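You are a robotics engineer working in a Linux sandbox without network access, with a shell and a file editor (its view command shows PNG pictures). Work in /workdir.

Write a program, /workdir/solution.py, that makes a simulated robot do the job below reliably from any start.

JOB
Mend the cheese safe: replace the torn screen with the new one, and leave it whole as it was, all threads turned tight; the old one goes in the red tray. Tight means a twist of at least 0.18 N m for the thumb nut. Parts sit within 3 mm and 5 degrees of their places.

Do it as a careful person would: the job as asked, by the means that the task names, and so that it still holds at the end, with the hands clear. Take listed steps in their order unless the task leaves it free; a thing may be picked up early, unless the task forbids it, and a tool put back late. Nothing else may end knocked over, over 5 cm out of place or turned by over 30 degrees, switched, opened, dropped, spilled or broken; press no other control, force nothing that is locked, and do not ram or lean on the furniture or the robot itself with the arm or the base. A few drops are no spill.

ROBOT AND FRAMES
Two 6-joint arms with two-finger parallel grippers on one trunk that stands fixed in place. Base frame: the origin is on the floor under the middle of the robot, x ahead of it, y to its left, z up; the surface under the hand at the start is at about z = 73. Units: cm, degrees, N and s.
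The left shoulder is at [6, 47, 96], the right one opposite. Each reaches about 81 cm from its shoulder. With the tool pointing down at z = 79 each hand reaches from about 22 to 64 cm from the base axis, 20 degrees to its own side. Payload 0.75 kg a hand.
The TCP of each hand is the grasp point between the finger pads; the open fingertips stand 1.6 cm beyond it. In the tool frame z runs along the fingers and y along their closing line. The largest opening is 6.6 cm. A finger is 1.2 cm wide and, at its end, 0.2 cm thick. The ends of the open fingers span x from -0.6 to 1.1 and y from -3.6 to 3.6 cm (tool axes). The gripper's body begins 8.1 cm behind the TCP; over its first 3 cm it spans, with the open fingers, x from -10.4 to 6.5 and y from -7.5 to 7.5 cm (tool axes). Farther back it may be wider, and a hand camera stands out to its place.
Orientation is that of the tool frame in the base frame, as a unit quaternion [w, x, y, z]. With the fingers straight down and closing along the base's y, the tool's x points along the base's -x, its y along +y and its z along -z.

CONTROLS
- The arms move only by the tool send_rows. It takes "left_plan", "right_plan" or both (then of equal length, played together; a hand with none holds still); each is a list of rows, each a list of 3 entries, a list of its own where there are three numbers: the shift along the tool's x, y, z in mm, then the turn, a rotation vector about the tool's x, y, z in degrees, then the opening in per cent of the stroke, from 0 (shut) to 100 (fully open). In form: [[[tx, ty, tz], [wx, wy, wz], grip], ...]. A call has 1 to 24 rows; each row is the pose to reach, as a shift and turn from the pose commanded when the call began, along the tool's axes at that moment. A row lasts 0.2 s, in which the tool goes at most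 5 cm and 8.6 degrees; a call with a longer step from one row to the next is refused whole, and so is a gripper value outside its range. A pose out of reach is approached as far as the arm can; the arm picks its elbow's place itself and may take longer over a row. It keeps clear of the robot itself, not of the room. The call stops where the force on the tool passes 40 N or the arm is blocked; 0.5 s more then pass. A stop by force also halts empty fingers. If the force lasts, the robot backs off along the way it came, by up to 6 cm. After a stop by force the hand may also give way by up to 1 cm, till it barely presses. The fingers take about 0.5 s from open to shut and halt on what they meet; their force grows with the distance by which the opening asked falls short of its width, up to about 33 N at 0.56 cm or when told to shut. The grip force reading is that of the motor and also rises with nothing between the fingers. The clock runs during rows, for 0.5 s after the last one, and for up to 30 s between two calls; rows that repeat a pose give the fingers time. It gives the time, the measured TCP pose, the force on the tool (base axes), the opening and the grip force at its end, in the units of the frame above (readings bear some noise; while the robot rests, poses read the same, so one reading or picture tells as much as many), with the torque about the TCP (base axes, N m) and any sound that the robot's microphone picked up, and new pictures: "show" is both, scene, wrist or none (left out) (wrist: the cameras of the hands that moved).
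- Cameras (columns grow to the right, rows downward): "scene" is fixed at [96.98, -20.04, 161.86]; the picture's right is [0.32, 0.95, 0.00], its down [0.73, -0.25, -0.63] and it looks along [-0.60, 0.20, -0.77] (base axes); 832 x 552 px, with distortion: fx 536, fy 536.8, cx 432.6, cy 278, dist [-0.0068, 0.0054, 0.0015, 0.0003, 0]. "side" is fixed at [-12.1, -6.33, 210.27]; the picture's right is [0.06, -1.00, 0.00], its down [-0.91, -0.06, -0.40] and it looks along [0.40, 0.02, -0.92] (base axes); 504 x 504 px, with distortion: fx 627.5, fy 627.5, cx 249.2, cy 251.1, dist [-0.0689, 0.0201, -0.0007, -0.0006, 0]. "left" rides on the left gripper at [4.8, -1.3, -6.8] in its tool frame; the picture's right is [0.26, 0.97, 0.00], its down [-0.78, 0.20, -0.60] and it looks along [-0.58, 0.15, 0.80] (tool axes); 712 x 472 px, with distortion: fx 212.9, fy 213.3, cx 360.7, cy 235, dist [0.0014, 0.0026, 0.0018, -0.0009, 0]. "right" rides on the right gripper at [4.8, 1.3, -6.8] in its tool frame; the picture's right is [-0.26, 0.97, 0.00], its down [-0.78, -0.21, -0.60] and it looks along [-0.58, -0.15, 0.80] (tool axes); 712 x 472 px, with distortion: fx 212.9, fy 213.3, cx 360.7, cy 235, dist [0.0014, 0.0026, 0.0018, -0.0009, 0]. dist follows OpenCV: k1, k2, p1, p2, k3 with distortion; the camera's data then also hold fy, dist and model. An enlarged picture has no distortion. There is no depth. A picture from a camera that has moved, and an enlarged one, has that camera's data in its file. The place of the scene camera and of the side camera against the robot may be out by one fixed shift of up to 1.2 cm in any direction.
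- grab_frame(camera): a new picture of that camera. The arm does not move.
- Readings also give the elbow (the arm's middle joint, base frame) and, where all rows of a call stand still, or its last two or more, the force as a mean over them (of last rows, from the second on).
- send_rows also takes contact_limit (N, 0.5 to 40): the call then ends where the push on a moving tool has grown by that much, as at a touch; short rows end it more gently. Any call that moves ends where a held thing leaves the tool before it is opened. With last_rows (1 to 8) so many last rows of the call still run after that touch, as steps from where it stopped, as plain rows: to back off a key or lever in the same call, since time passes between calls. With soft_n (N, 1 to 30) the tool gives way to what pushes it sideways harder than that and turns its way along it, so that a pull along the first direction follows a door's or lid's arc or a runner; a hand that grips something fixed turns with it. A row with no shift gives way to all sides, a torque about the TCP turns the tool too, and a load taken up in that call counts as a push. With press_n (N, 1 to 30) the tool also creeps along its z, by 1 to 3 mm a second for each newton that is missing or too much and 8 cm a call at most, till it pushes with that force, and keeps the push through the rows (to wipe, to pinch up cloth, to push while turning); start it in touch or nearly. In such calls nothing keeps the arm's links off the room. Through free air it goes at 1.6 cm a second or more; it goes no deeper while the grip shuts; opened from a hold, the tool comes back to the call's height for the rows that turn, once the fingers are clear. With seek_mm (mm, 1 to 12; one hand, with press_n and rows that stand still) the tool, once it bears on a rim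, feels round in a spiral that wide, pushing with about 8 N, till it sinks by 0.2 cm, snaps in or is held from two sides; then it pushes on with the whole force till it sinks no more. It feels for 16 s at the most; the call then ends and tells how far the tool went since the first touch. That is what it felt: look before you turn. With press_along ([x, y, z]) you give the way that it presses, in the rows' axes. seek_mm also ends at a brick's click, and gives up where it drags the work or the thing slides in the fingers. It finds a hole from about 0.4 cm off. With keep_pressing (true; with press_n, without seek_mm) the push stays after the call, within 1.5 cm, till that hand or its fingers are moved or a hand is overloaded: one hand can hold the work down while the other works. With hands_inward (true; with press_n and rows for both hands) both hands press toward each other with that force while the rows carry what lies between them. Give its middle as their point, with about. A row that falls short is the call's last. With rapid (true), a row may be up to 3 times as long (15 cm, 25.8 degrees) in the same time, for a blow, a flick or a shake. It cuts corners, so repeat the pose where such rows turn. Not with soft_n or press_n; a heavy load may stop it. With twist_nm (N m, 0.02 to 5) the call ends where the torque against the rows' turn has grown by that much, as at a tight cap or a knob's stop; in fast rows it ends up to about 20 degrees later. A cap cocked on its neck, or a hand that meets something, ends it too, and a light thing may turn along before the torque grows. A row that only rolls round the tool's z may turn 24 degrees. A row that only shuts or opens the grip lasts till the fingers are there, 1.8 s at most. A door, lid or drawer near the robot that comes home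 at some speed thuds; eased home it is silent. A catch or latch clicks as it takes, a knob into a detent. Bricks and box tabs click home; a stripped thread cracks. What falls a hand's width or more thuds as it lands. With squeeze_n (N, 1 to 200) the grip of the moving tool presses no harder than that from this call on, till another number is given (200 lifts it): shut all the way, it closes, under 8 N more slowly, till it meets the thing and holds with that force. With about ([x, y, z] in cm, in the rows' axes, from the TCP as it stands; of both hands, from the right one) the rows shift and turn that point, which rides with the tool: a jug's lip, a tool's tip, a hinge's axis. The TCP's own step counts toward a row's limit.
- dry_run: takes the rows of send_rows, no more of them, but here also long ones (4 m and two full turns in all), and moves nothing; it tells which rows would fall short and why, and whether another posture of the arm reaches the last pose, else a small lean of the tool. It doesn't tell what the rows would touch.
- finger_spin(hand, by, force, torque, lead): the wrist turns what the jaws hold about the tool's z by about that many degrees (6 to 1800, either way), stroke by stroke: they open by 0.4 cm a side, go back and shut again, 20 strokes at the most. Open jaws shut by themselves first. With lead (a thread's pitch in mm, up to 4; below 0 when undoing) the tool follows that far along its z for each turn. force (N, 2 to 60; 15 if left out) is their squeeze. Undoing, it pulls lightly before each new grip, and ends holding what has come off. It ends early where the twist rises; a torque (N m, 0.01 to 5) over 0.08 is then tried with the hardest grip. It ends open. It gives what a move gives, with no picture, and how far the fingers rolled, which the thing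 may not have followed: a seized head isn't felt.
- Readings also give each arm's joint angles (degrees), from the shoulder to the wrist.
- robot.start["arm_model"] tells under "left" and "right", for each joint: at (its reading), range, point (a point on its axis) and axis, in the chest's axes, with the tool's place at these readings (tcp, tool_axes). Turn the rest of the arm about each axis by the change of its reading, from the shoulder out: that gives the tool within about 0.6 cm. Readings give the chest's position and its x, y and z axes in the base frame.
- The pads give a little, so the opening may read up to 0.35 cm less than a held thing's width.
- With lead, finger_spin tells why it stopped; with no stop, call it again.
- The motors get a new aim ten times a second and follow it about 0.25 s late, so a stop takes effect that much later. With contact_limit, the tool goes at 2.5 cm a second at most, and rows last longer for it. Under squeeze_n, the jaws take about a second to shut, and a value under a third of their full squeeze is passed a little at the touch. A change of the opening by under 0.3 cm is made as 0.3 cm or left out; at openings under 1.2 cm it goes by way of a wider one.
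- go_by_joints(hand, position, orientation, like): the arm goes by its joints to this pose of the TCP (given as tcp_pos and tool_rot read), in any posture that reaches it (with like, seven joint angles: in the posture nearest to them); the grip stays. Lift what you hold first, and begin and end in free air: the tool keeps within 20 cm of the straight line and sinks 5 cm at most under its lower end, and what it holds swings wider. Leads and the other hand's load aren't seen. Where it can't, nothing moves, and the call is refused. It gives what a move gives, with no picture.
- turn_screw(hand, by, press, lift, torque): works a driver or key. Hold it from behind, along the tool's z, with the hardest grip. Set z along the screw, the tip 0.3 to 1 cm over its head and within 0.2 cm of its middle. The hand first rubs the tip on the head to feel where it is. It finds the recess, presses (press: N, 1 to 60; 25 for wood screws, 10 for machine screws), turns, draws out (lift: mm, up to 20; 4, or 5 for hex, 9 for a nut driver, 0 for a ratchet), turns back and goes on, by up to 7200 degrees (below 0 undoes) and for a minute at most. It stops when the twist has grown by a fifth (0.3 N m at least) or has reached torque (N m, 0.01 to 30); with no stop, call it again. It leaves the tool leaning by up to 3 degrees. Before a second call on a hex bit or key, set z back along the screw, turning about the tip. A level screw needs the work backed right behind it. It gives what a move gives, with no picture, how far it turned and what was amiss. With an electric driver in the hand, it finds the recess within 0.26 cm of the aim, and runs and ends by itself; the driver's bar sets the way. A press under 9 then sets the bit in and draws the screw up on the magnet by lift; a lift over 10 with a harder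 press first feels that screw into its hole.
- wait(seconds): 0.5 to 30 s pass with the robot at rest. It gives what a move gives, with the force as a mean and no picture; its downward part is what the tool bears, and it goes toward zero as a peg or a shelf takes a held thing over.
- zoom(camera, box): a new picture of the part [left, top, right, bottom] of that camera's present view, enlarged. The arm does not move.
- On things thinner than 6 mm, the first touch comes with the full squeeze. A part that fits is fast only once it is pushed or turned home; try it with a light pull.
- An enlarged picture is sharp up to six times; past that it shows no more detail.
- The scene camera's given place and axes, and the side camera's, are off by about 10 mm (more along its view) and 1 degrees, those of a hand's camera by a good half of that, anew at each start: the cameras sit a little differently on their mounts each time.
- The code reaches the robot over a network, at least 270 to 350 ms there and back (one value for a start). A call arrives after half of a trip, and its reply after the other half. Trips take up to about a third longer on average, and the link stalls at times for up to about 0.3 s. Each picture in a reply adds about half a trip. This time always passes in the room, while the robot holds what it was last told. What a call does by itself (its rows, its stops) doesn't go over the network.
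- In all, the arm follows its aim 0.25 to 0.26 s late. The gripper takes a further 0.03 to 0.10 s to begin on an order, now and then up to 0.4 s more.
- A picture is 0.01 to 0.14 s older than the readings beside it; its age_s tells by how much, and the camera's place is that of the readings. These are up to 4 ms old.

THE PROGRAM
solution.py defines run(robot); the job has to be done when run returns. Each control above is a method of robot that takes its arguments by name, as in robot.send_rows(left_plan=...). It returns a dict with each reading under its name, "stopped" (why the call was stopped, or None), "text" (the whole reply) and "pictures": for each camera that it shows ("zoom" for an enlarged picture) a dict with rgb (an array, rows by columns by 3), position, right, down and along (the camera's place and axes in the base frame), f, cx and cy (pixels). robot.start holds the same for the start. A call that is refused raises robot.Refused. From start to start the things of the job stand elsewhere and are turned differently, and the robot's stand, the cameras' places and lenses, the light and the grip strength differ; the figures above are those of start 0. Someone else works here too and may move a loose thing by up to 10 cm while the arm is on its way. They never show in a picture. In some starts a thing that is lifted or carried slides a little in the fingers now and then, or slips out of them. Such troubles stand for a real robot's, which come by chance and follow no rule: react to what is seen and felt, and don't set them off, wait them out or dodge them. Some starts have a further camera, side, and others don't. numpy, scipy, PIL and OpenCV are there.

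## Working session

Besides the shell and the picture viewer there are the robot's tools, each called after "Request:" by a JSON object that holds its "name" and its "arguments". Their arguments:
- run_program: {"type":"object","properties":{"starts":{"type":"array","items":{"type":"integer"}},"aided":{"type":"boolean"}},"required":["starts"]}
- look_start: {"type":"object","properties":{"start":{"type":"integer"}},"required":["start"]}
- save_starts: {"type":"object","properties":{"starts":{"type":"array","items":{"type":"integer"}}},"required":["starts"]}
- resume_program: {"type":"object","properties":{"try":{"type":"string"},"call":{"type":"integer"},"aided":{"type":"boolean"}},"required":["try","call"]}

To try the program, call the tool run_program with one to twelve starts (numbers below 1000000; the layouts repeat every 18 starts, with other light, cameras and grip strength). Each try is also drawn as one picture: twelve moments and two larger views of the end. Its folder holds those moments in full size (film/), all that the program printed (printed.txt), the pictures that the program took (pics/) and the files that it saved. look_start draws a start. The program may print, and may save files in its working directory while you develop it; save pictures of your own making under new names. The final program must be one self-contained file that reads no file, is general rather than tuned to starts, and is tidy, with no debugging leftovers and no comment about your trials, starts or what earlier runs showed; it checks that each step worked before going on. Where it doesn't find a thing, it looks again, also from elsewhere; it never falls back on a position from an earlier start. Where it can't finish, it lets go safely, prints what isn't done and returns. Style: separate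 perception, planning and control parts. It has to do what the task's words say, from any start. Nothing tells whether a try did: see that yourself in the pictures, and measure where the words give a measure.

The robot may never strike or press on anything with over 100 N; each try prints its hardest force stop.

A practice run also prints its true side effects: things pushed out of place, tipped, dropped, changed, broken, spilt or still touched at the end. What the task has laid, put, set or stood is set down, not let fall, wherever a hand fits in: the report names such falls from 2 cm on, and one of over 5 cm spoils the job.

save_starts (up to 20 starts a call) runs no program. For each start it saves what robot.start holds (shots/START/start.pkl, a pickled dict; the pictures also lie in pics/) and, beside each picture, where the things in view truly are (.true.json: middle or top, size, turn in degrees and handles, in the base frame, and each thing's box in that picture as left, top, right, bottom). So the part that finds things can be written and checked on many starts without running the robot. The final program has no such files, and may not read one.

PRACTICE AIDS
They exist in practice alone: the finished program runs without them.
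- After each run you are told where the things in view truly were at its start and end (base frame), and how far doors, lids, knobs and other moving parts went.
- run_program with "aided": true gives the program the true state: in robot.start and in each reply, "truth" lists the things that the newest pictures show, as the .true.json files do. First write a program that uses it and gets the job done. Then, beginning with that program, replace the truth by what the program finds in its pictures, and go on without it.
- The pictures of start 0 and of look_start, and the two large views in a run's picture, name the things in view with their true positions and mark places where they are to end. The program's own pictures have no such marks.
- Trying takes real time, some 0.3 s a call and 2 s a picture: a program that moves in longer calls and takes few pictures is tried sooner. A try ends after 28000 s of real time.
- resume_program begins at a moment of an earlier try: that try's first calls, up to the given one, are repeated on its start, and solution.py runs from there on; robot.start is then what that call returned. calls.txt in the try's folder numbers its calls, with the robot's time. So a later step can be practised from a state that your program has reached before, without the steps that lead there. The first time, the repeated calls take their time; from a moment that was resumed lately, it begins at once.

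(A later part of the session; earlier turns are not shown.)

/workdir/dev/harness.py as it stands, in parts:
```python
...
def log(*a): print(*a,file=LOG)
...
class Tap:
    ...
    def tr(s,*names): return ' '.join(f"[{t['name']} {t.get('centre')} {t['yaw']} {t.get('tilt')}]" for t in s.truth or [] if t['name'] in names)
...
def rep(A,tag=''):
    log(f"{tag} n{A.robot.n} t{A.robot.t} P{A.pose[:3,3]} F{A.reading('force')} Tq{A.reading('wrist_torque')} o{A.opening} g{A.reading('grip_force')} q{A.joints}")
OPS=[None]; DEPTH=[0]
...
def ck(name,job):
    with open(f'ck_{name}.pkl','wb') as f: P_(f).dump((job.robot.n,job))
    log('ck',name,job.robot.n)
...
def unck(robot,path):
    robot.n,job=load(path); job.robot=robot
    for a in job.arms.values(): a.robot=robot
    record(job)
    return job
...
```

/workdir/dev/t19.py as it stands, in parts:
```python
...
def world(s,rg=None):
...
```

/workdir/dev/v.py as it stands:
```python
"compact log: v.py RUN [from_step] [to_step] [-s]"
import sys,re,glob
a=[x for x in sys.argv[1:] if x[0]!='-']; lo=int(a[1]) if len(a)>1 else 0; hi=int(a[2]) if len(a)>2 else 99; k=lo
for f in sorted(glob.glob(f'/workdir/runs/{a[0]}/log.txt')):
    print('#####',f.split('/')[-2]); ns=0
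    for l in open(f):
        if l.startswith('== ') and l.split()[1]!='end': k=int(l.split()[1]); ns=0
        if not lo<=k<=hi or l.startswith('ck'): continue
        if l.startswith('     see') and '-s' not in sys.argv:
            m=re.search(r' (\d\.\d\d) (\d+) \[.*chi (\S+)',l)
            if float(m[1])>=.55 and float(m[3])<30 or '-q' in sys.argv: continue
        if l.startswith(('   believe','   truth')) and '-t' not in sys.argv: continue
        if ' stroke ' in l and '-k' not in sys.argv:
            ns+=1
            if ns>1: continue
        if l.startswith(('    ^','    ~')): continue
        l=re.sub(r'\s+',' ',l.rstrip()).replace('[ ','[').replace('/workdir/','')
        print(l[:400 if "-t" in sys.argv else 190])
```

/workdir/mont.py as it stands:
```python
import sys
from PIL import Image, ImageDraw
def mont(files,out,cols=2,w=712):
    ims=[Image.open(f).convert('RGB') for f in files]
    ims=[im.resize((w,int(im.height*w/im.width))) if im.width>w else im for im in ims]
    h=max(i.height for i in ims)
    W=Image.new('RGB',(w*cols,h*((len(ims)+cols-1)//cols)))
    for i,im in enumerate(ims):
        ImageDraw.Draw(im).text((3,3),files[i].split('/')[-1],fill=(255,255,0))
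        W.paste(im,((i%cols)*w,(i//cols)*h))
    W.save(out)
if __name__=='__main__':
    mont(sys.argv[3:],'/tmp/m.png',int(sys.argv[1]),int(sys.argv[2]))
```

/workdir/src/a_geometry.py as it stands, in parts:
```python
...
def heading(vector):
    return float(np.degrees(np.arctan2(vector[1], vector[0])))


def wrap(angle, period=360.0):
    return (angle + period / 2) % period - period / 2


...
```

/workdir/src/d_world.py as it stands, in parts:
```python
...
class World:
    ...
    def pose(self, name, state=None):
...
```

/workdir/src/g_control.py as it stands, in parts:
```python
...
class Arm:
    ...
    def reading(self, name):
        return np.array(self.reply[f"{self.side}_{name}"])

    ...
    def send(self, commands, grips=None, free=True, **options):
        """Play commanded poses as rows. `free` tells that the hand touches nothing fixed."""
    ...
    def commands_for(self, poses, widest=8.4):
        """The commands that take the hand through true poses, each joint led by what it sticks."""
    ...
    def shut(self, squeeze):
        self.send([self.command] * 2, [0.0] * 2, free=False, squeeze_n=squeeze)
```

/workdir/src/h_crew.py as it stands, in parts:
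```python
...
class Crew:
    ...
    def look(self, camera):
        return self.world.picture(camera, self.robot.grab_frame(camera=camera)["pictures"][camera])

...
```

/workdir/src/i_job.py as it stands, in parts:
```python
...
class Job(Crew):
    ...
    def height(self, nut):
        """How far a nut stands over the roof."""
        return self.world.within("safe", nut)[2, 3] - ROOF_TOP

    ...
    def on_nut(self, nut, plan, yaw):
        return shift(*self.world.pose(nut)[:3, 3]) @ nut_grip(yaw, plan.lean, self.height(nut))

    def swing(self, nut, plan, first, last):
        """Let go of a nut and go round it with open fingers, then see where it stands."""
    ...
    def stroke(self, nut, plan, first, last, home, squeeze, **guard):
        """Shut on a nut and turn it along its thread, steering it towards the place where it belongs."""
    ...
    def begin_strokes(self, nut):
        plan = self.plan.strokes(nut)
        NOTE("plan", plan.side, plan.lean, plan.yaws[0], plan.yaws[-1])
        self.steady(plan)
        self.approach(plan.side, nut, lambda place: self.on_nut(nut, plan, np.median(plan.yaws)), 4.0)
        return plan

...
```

Request:
{"name": "resume_program", "arguments": {"try": "018_start10", "call": 297, "aided": true}}

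```text
start 10: the program ran to its end; ended at 936 s after 127 calls; force stops 0; side effects: safe nut is still touched; picture: runs/021_start10/film.png
truly, at the start (base frame, cm): cheese safe middle [41.8, 6.5, 81.8], turned -125.0 degrees; new screen middle [52.7, 31.2, 80.4], turned -57.0 degrees; fly screen middle [37.6, 0.4, 81.6], turned -35.0 degrees; fly screen middle [47.9, 2.3, 81.6], turned -125.0 degrees; fly screen middle [46.1, 12.6, 81.6], turned -35.0 degrees; safe roof middle [41.8, 6.5, 90.2], turned -125.0 degrees; thumb nut middle [39.9, 17.3, 90.0], turned -125.0 degrees; thumb nut middle [43.8, -4.3, 90.0], turned -125.0 degrees; torn screen middle [35.8, 10.7, 81.6], turned -125.0 degrees; scrap tray top [54.5, -22.3, 73.4], turned -68.0 degrees
truly, at the end (base frame, cm): cheese safe middle [41.8, 8.1, 81.8], turned -121.0 degrees; new screen middle [35.4, 11.9, 81.6], turned -121.0 degrees; fly screen middle [38.0, 1.7, 81.6], turned -31.0 degrees; fly screen middle [48.2, 4.3, 81.6], turned -121.0 degrees; fly screen middle [45.6, 14.5, 81.6], turned -31.0 degrees; safe roof middle [41.8, 8.3, 90.2], turned -121.0 degrees; thumb nut middle [39.1, 18.7, 90.0], turned 120.0 degrees; thumb nut middle [49.7, -42.5, 73.8], turned 83.0 degrees; torn screen middle [54.2, -22.2, 73.7], turned -67.0 degrees; scrap tray top [54.6, -21.6, 73.4], turned -68.0 degrees; screen holder middle [52.6, 31.2, 74.5], turned -57.0 degrees; red tray middle [54.6, -21.6, 74.2], turned -68.0 degrees
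FAILED 10 tighten the second nut Stopped('the left arm stopped in row 5 (left hand): the held thing left the tool; the commanded pose is now the measured one')
```

```bash
cd /workdir; python3 dev/v.py '021*' -k | head -70
```

```text
##### 021_start10
== 8 put the roof back n297 t628.8 real 0
n297 t628.8 take roof left 3.9 6
 see 317 right roof 0.92 284 [0.22 -0.17 -0.18 -0.2 0.02 -0. ] chi 88.8
n326 t684.1 hover roof [-0.07 0.02 -0.03 -0.07 0.02 0.07] visionerr [0.06 -0.05 0.05]
n331 t702.3 coax roof [-0.15 -0.09 0.03 -0.3 -1.03 -0.68] [-1.6 2.3 -6.2]
n331 t702.3 ends 1 [-0.08 0.01 -0.65 -0.3 -0.14 0.81] visionerr [-0.01 -0.13 0.06]
n337 t722.4 coax roof [-0.09 0.04 -0.18 -0.56 -1.53 0.15] [-1.5 0.4 -3.2]
n337 t722.4 ends 2 [-0.11 0.03 -0.96 -0.09 0.07 -0.4 ] visionerr [0.04 -0.07 0.11]
n340 t726.9 coax roof [-0.11 0.07 0.51 0.01 -0.07 0.19] [7.3 -7.6 12.1]
== 9 put the second nut back n343 t732.0 real 112
n343 t732.0 take second nut left 7.84 0
 see 360 right second nut 0.00 0 [-0.01 0. -0.01 0. -0.01 0.01] chi 0.0
 see 363 right second nut 0.06 2 [0. 0. -0. -0.01 -0.01 0. ] chi 0.0
 see 366 right second nut 0.24 8 [-0. 0. 0. 0.06 0.08 -0. ] chi 0.0
 see 369 right second nut 0.09 3 [-0. 0. 0. 0.04 -0.1 0. ] chi 0.0
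n369 t774.9 hover second nut [0.08 0.06 0.2 -0. -0.4 -0.1 ] visionerr [0.08 -0.1 -0.05]
 see 374 right second nut 0.43 13 [-0.01 -0. 0. 0. -0.11 0.01] chi 0.0
n374 t793.0 coax second nut [0.11 -0.1 0.09 -0.07 -0.66 -0.24] [-3.5 1.6 1.1]
n374 t793.0 ends 1 [0.13 -0.1 -0.41] visionerr [0.04 -0.15 -0.01]
n377 t795.9 coax second nut [0.08 -0.14 0.3 -0.15 -0.23 -0.06] [5.6 -4.8 8.7]
n379 t799.0 on 0.62
== 10 tighten the second nut n380 t801.7 real 187
n380 t801.7 plan left 0 -191.48 108.52
n397 t840.0 stroke second nut 0.55 [-0.17 -0.06 0. ] [0.16 -0.01 0.11] [10.2 -9.2 1.1] 2.49
n400 t852.0 stroke second nut 0.48 [-0.17 -0.09 0. ] [0.02 0.11 0.19] [5.7 -4.3 -4.2] 2.49
n403 t864.0 stroke second nut 0.4 [-0.18 -0.09 0. ] [0.02 0.16 0.21] [7.4 -4.5 1. ] 2.49
n406 t876.1 stroke second nut 0.32 [-0.21 -0.11 0. ] [0.13 0.02 0.18] [9. -8.8 -1.8] 2.49
n409 t887.9 stroke second nut 0.24 [-0.22 -0.12 0. ] [-0.03 -0.06 0.16] [8.1 -7.1 -1.5] 2.49
n413 t901.0 stroke second nut 0.17 [-0.22 -0.13 0. ] [-0.06 -0.04 0.19] [3.9 -3.9 0.9] 2.49
n417 t913.7 stroke second nut 0.09 [-0.04 -0.19 0. ] [0.15 0.25 0.2 ] [-0.5 0.5 5.5] 2.49
n420 t925.3 stroke second nut 0.01 [-0.11 -0.25 0. ] [-0.05 0.01 0.33] [0.8 0.9 4.9] 2.52
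 see 422 left second nut 0.07 3 [0. 0. 0. 0. 0. -0.] chi 0.0
 !! call 424 send_rows {'stopped': 'stopped in row 5 (left hand): the held thing left the tool; the commanded pose is now the measured one'}
Traceback (most recent call last):
 File "dev/harness.py", line 101, in play
 try: job.attempt(step,*args) if hasattr(job,'attempt') else step(*args)
 ~~~~^^^^^^^
 File "src/i_job.py", line 178, in tighten
 self.stroke(nut, plan, first, last, home, 10)
 File "src/i_job.py", line 109, in stroke
 arm.send(commands + commands[-1:], [0.0] * (len(commands) + 1), False, squeeze_n=squeeze, rapid=True, **guard)
 File "src/g_control.py", line 80, in send
 raise Stopped(f"the {self.side} arm {self.reply['stopped']}")
core.Stopped: the left arm stopped in row 5 (left hand): the held thing left the tool; the commanded pose is now the measured one
```

```bash
cd /workdir; python3 dev/v.py '021*' 10 10 -s -k | tail -22 | head -12; r=runs/021_start10; ls $r/dbg_04[12]*; python3 mont.py 2 712 $r/dbg_0{369_right,368_left,418_left,422_left}.jpg
```

```text
n413 t901.0 stroke second nut 0.17 [-0.22 -0.13 0. ] [-0.06 -0.04 0.19] [3.9 -3.9 0.9] 2.49
 see 415 left safe 0.95 168 [-0.15 0.01 0.03 -0.02 0.04 0.49] chi 1.4
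 see 415 left second nut 1.00 57 [0.02 -0.01 -0.05 -0.01 -0.03 0. ] chi 0.5
n417 t913.7 stroke second nut 0.09 [-0.04 -0.19 0. ] [0.15 0.25 0.2 ] [-0.5 0.5 5.5] 2.49
 see 419 left safe 0.88 167 [-0.02 0.06 0.01 0.01 -0.01 -0.29] chi 0.3
 see 419 left second nut 1.00 58 [0.01 0. -0.09 -0.01 0. -0.01] chi 0.7
n420 t925.3 stroke second nut 0.01 [-0.11 -0.25 0. ] [-0.05 0.01 0.33] [0.8 0.9 4.9] 2.52
 see 422 left safe 0.64 126 [-0.35 -0.03 -0.01 0.01 0.19 2.98] chi 16.6
 see 422 left second nut 0.07 3 [0. 0. 0. 0. 0. -0.] chi 0.0
 !! call 424 send_rows {'stopped': 'stopped in row 5 (left hand): the held thing left the tool; the commanded pose is now the measured one'}
Traceback (most recent call last):
 File "dev/harness.py", line 101, in play
runs/021_start10/dbg_0411_left.jpg
runs/021_start10/dbg_0415_left.jpg
runs/021_start10/dbg_0419_left.jpg
runs/021_start10/dbg_0422_left.jpgTraceback (most recent call last):
  File "/workdir/mont.py", line 13, in <module>
    mont(sys.argv[3:],'/tmp/m.png',int(sys.argv[1]),int(sys.argv[2]))
    ~~~~^^^^^^^^^^^^^^^^^^^^^^^^^^^^^^^^^^^^^^^^^^^^^^^^^^^^^^^^^^^^^
  File "/workdir/mont.py", line 4, in mont
    ims=[Image.open(f).convert('RGB') for f in files]
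         ~~~~~~~~~~^^^
    fp = builtins.open(filename, "rb")
FileNotFoundError: [Errno 2] No such file or directory: 'runs/021_start10/dbg_0418_left.jpg'
```

View /tmp/m.png

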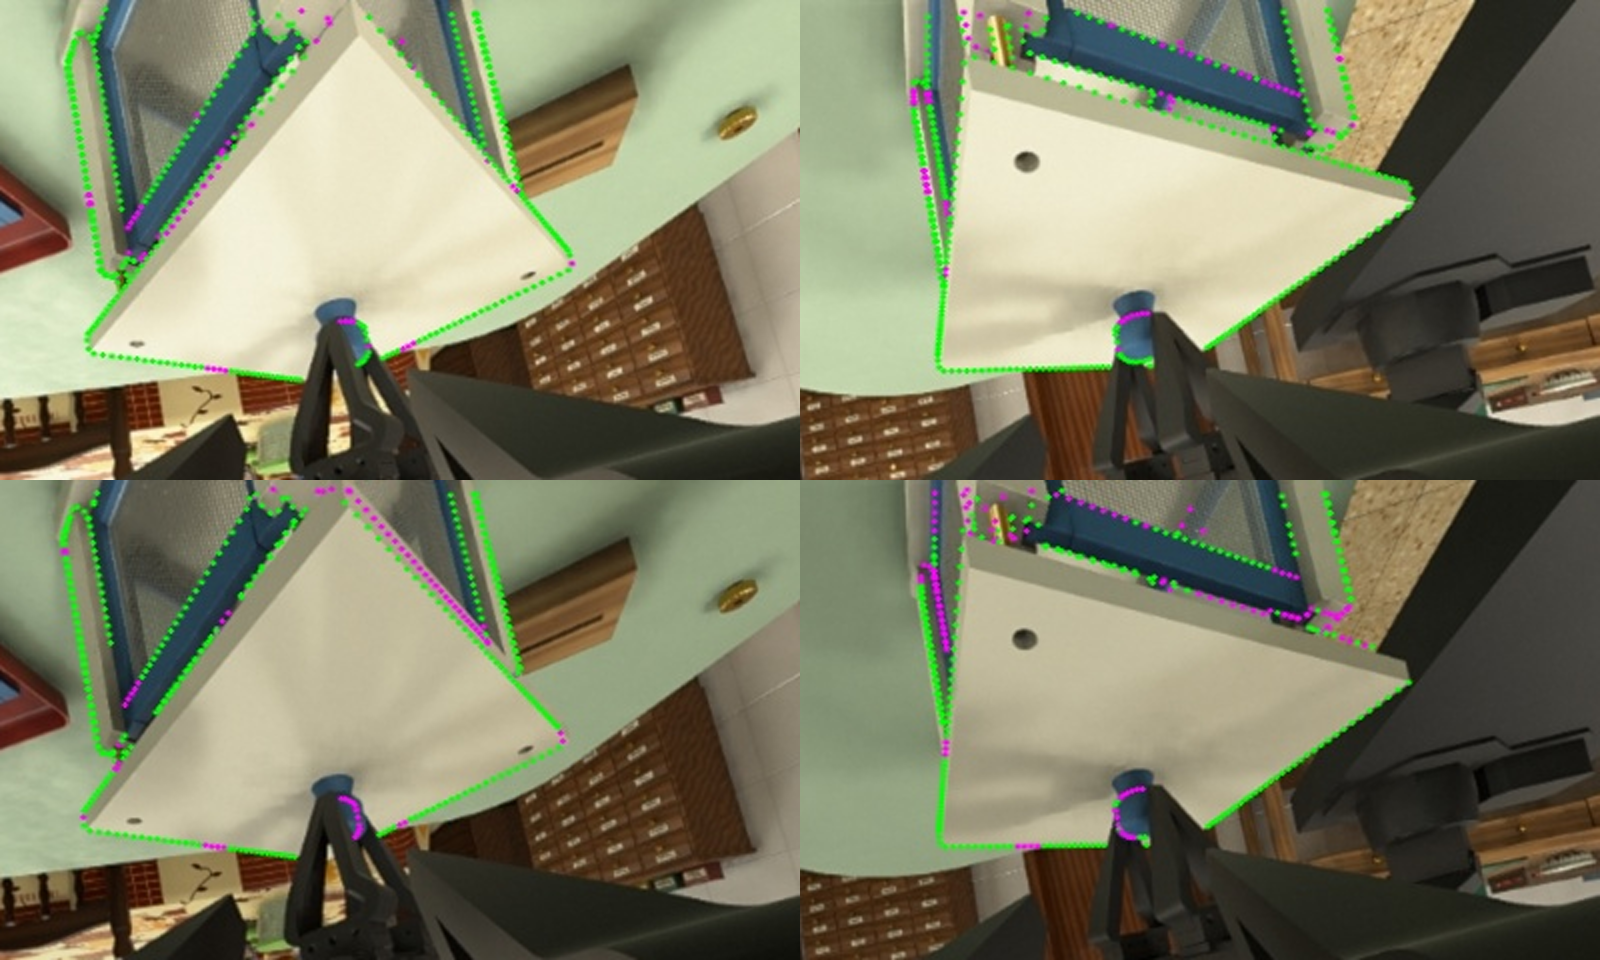

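```bash
cd /workdir; r=runs/021_start10; python3 mont.py 2 712 $r/dbg_0{369_right,368_left,419_left,422_left}.jpg
```

```text
(no output)
```

View /tmp/m.png

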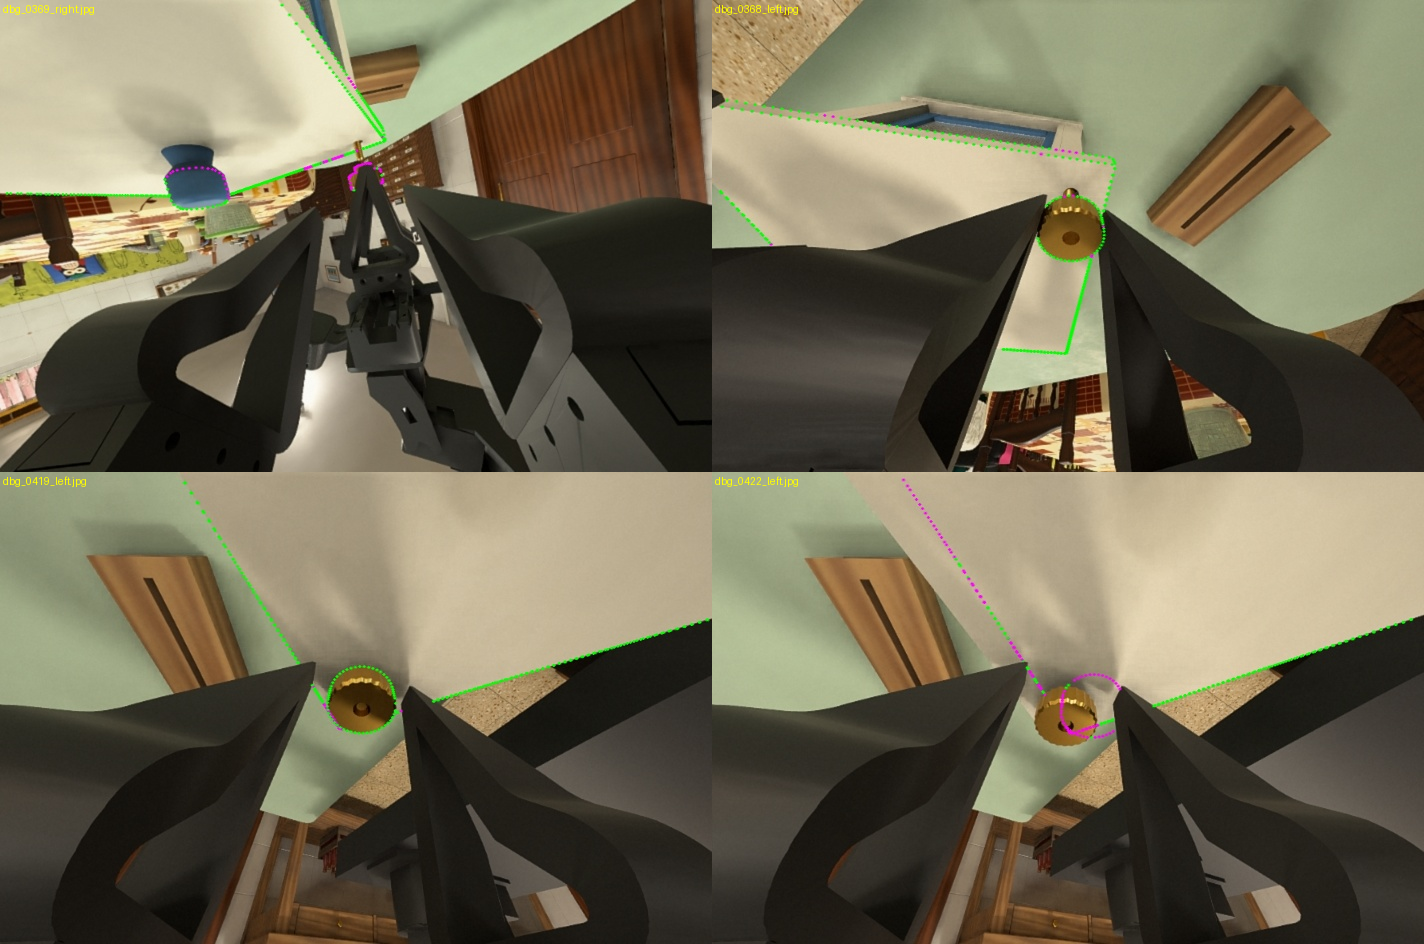

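```bash
cd /workdir; cat > dev/ex.py <<'E'
from harness import *
def run(robot):
    job=unck(Tap(robot),'021_start10/ck_10'); self=job; world=self.world; nut='second nut'
    plan=self.begin_strokes(nut); arm, home = self.arms[plan.side], world.pose(nut)[:3, 3]
    first, last, yaw = plan.yaws[-1], plan.yaws[0], np.median(plan.yaws)
    for k in range(10):
        self.swing(nut, plan, yaw, first)
        if k==6: job.x=(plan,home); ck('late',job)
        try: self.stroke(nut, plan, first, last, home, 22,twist_nm=.1); yaw=last
        except Stopped as e:
            yaw=first+wrap(heading(-arm.pose[:3,0])-first+180)-180
            rep(arm,f'STOP yaw {yaw:.1f} h {self.height(nut):.2f}')
            if self.height(nut)<.12: break
    self.swing(nut,plan,yaw,first); log('H',self.height(nut),job.robot.tr('cheese safe','thumb nut'))
    job.x=(plan,home); ck('seated',job)
    arm.shut(200); rep(arm,'shut'); y=first
    for k in range(16):
        y-=3
        arm.send(arm.commands_for([self.on_nut(nut,plan,y)])*2,free=False)
        self.look(plan.side); self.look('scene')
        log('Y',y-first,round(heading(-arm.pose[:3,0])-first,2),arm.reading('wrist_torque'),arm.reading('force'),arm.opening,job.robot.tr('cheese safe','thumb nut'))
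    log(arm.reply['text'])
E
```

```text
(no output)
```

Request:
{"name": "resume_program", "arguments": {"try": "021_start10", "call": 380, "aided": true}}

```text
start 10: the program ran to its end; ended at 981 s after 99 calls; force stops 0; side effects: safe nut is still touched; picture: runs/022_start10/film.png
truly, at the start (base frame, cm): cheese safe middle [41.8, 6.5, 81.8], turned -125.0 degrees; new screen middle [52.7, 31.2, 80.4], turned -57.0 degrees; fly screen middle [37.6, 0.4, 81.6], turned -35.0 degrees; fly screen middle [47.9, 2.3, 81.6], turned -125.0 degrees; fly screen middle [46.1, 12.6, 81.6], turned -35.0 degrees; safe roof middle [41.8, 6.5, 90.2], turned -125.0 degrees; thumb nut middle [39.9, 17.3, 90.0], turned -125.0 degrees; thumb nut middle [43.8, -4.3, 90.0], turned -125.0 degrees; torn screen middle [35.8, 10.7, 81.6], turned -125.0 degrees; scrap tray top [54.5, -22.3, 73.4], turned -68.0 degrees
truly, at the end (base frame, cm): cheese safe middle [41.6, 7.1, 81.8], turned -124.0 degrees; new screen middle [35.4, 11.3, 81.6], turned -124.0 degrees; fly screen middle [37.4, 0.9, 81.6], turned -34.0 degrees; fly screen middle [47.7, 2.9, 81.6], turned -124.0 degrees; fly screen middle [45.7, 13.2, 81.6], turned -34.0 degrees; safe roof middle [41.6, 7.2, 90.2], turned -124.0 degrees; thumb nut middle [39.5, 17.8, 90.0], turned 39.0 degrees; thumb nut middle [49.7, -42.5, 73.8], turned 83.0 degrees; torn screen middle [54.2, -22.2, 73.7], turned -67.0 degrees; scrap tray top [54.6, -21.6, 73.4], turned -68.0 degrees; screen holder middle [52.6, 31.2, 74.5], turned -57.0 degrees; red tray middle [54.6, -21.6, 74.2], turned -68.0 degrees
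```

```bash
cd /workdir; python3 dev/v.py '022*' -k | head -60; grep "^ck" runs/022*/log.txt
```

```text
##### 022_start10
n380 t801.7 plan left 0 -191.48 108.52
n398 t840.0 stroke second nut 0.55 [-0.16 -0.08 0. ] [-0.17 0.06 0.15] [4.7 -3.9 2. ] 2.46
n402 t854.9 stroke second nut 0.49 [-0.21 -0.15 0. ] [-0.06 -0.06 0.14] [5.8 -5. 0.2] 2.46
n406 t870.1 stroke second nut 0.42 [-0.1 -0.18 0. ] [0. 0. 0.22] [-1.9 2.7 0. ] 2.44
n410 t884.3 stroke second nut 0.34 [-0.11 -0.2 0. ] [-0.05 -0.1 0.16] [-5.3 4.3 4.3] 2.46
n413 t897.0 stroke second nut 0.26 [-0.13 -0.23 0. ] [-0.15 0.04 0.17] [-3.1 4.1 2.1] 2.44
n418 t910.1 stroke second nut 0.17 [-0.19 -0.24 0. ] [-0.23 0.06 0.22] [-3.6 3.7 2.2] 2.44
n422 t925.6 stroke second nut 0.09 [-0.28 -0.27 0. ] [0.02 0.1 0.13] [-0.6 2.5 -0.8] 2.46
 !! call 426 send_rows {'stopped': 'stopped in row 9 (left hand): the torque grew by the amount asked; the commanded pose is now the measured one'}
STOP yaw -27.4 h 0.01 n426 t936.4 P[39.88 17.08 91.18] F[-3.7 3. -1.7] Tq[-0.01 -0.13 -0.28] o2.52 g19.1 q[40.89 22.19 87.94 -0.2 71.36 12.8 ]
H -0.024905228348512054 [cheese safe [41.5, 6.9, 81.8] -124.0 0] [thumb nut [39.3, 17.7, 90.0] 61.0 0] [thumb nut [49.7, -42.5, 73.8] 83.0 0]
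shut n431 t944.3 P[39.79 17.34 91.18] F[-2.9 3.3 -1. ] Tq[-0.15 0.18 0.23] o2.44 g32.9 q[40.79 21.64 88.81 -0.3 70.89 148.5 ]
Y -3.0 -2.21 [-0.09 -0.19 0.22] [-10.5 7.4 0.6] 2.44 [cheese safe [41.5, 7.0, 81.8] -124.0 0] [thumb nut [39.4, 17.7, 90.0] 59.0 0] [thumb nut [49.7, -42.5, 73.8] 83.0 0]
Y -6.0 -5.21 [0.24 0.01 0.26] [0.5 -1.5 0.1] 2.44 [cheese safe [41.5, 7.0, 81.8] -124.0 0] [thumb nut [39.4, 17.7, 90.0] 57.0 0] [thumb nut [49.7, -42.5, 73.8] 83.0 0]
Y -9.0 -8.28 [0.18 0.08 0.31] [8.7 -9. -0.6] 2.44 [cheese safe [41.5, 7.0, 81.8] -124.0 0] [thumb nut [39.4, 17.7, 90.0] 54.0 0] [thumb nut [49.7, -42.5, 73.8] 83.0 0]
Y -12.0 -11.07 [0.19 0.09 0.33] [9.3 -7.7 -0.1] 2.44 [cheese safe [41.5, 7.0, 81.8] -124.0 0] [thumb nut [39.4, 17.7, 90.0] 52.0 0] [thumb nut [49.7, -42.5, 73.8] 83.0 0]
Y -15.0 -13.94 [0.21 0.02 0.39] [8.2 -6.1 -1.3] 2.44 [cheese safe [41.5, 7.0, 81.8] -124.0 0] [thumb nut [39.4, 17.7, 90.0] 50.0 0] [thumb nut [49.7, -42.5, 73.8] 83.0 0]
Y -18.0 -16.89 [-0.05 0.14 0.53] [6.4 -4.9 -2.4] 2.44 [cheese safe [41.5, 7.0, 81.8] -124.0 0] [thumb nut [39.4, 17.7, 90.0] 48.0 0] [thumb nut [49.7, -42.5, 73.8] 83.0 0]
Y -21.0 -20.32 [0.16 0.11 0.51] [-2.7 1.5 -3.6] 2.44 [cheese safe [41.5, 7.0, 81.8] -124.0 0] [thumb nut [39.4, 17.7, 90.0] 45.0 0] [thumb nut [49.7, -42.5, 73.8] 83.0 0]
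Y -24.0 -22.87 [-0.15 -0.03 0.54] [-6.3 3.8 -8. ] 2.44 [cheese safe [41.6, 7.0, 81.8] -124.0 0] [thumb nut [39.5, 17.7, 90.0] 44.0 0] [thumb nut [49.7, -42.5, 73.8] 83.0 0]
Y -27.0 -25.95 [-0.17 -0.13 0.54] [-9.5 7. -6.5] 2.44 [cheese safe [41.6, 7.0, 81.8] -124.0 0] [thumb nut [39.5, 17.7, 90.1] 42.0 0] [thumb nut [49.7, -42.5, 73.8] 83.0 0]
Y -30.0 -28.43 [0.16 0.14 0.52] [8.6 -7.9 -0.5] 2.46 [cheese safe [41.6, 7.0, 81.8] -124.0 0] [thumb nut [39.6, 17.8, 90.0] 41.0 0] [thumb nut [49.7, -42.5, 73.8] 83.0 0]
Y -33.0 -31.75 [0.19 0.06 0.46] [11.8 -10.1 -0.8] 2.46 [cheese safe [41.6, 7.0, 81.8] -124.0 0] [thumb nut [39.6, 17.8, 90.0] 40.0 0] [thumb nut [49.7, -42.5, 73.8] 83.0 0]
Y -36.0 -34.66 [0.06 0.15 0.47] [10.6 -9. -0.8] 2.49 [cheese safe [41.6, 7.0, 81.8] -124.0 0] [thumb nut [39.6, 17.8, 90.0] 40.0 0] [thumb nut [49.7, -42.5, 73.8] 83.0 0]
Y -39.0 -37.74 [-0.12 -0.27 0.41] [2.5 -0.8 -5.4] 2.49 [cheese safe [41.6, 7.1, 81.8] -124.0 0] [thumb nut [39.5, 17.8, 90.0] 39.0 0] [thumb nut [49.7, -42.5, 73.8] 83.0 0]
Y -42.0 -41.07 [0.09 -0.13 0.34] [5.9 -3.4 -1.7] 2.49 [cheese safe [41.6, 7.1, 81.8] -124.0 0] [thumb nut [39.5, 17.8, 90.0] 39.0 0] [thumb nut [49.7, -42.5, 73.8] 83.0 0]
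Y -45.0 -44.02 [0.07 -0.08 0.35] [4.6 -4. -2.1] 2.49 [cheese safe [41.6, 7.1, 81.8] -124.0 0] [thumb nut [39.5, 17.8, 90.0] 39.0 0] [thumb nut [49.7, -42.5, 73.8] 83.0 0]
Y -48.0 -46.71 [-0.01 0.14 0.34] [3.8 -1.5 -0.2] 2.46 [cheese safe [41.6, 7.1, 81.8] -124.0 0] [thumb nut [39.5, 17.8, 90.0] 39.0 0] [thumb nut [49.7, -42.5, 73.8] 83.0 0]
time_s: 979.9
left_tcp_pos: [39.82, 18.41, 91.28]
left_tool_rot: [0.0, -0.509, 0.861, 0.011]
left_force: [3.8, -1.5, -0.2]
left_wrist_torque: [-0.01, 0.14, 0.34]
left_opening: 2.46
left_grip_force: 32.7
left_joint angles: [40.4, 21.6, 0.0, 88.8, -0.4, 70.8, 101.7]
left_elbow: [18.61, 36.2, 121.7]
right_tcp_pos: [42.32, -2.13, 92.06]
right_tool_rot: [0.305, -0.565, 0.708, 0.293]
right_force: [0.0, 0.4, 0.9]
right_wrist_torque: [0.02, 0.05, -0.01]
right_opening: 0.0
right_grip_force: 25.8
right_joint angles: [40.9, 27.9, 0.0, 91.7, 61.3, 35.3, -80.6]
right_elbow: [20.6, -34.39, 119.69]
left joints allow a turn about the tool's z of: [270.0, -70.0]
chest position: [-0.0, 0.0, 96.0]
chest axes: [[1.0, 0.0, -0.0001], [0.0, 1.0, 0.0], [0.0001, 0.0, 1.0]]
ck late 421
ck seated 430
```

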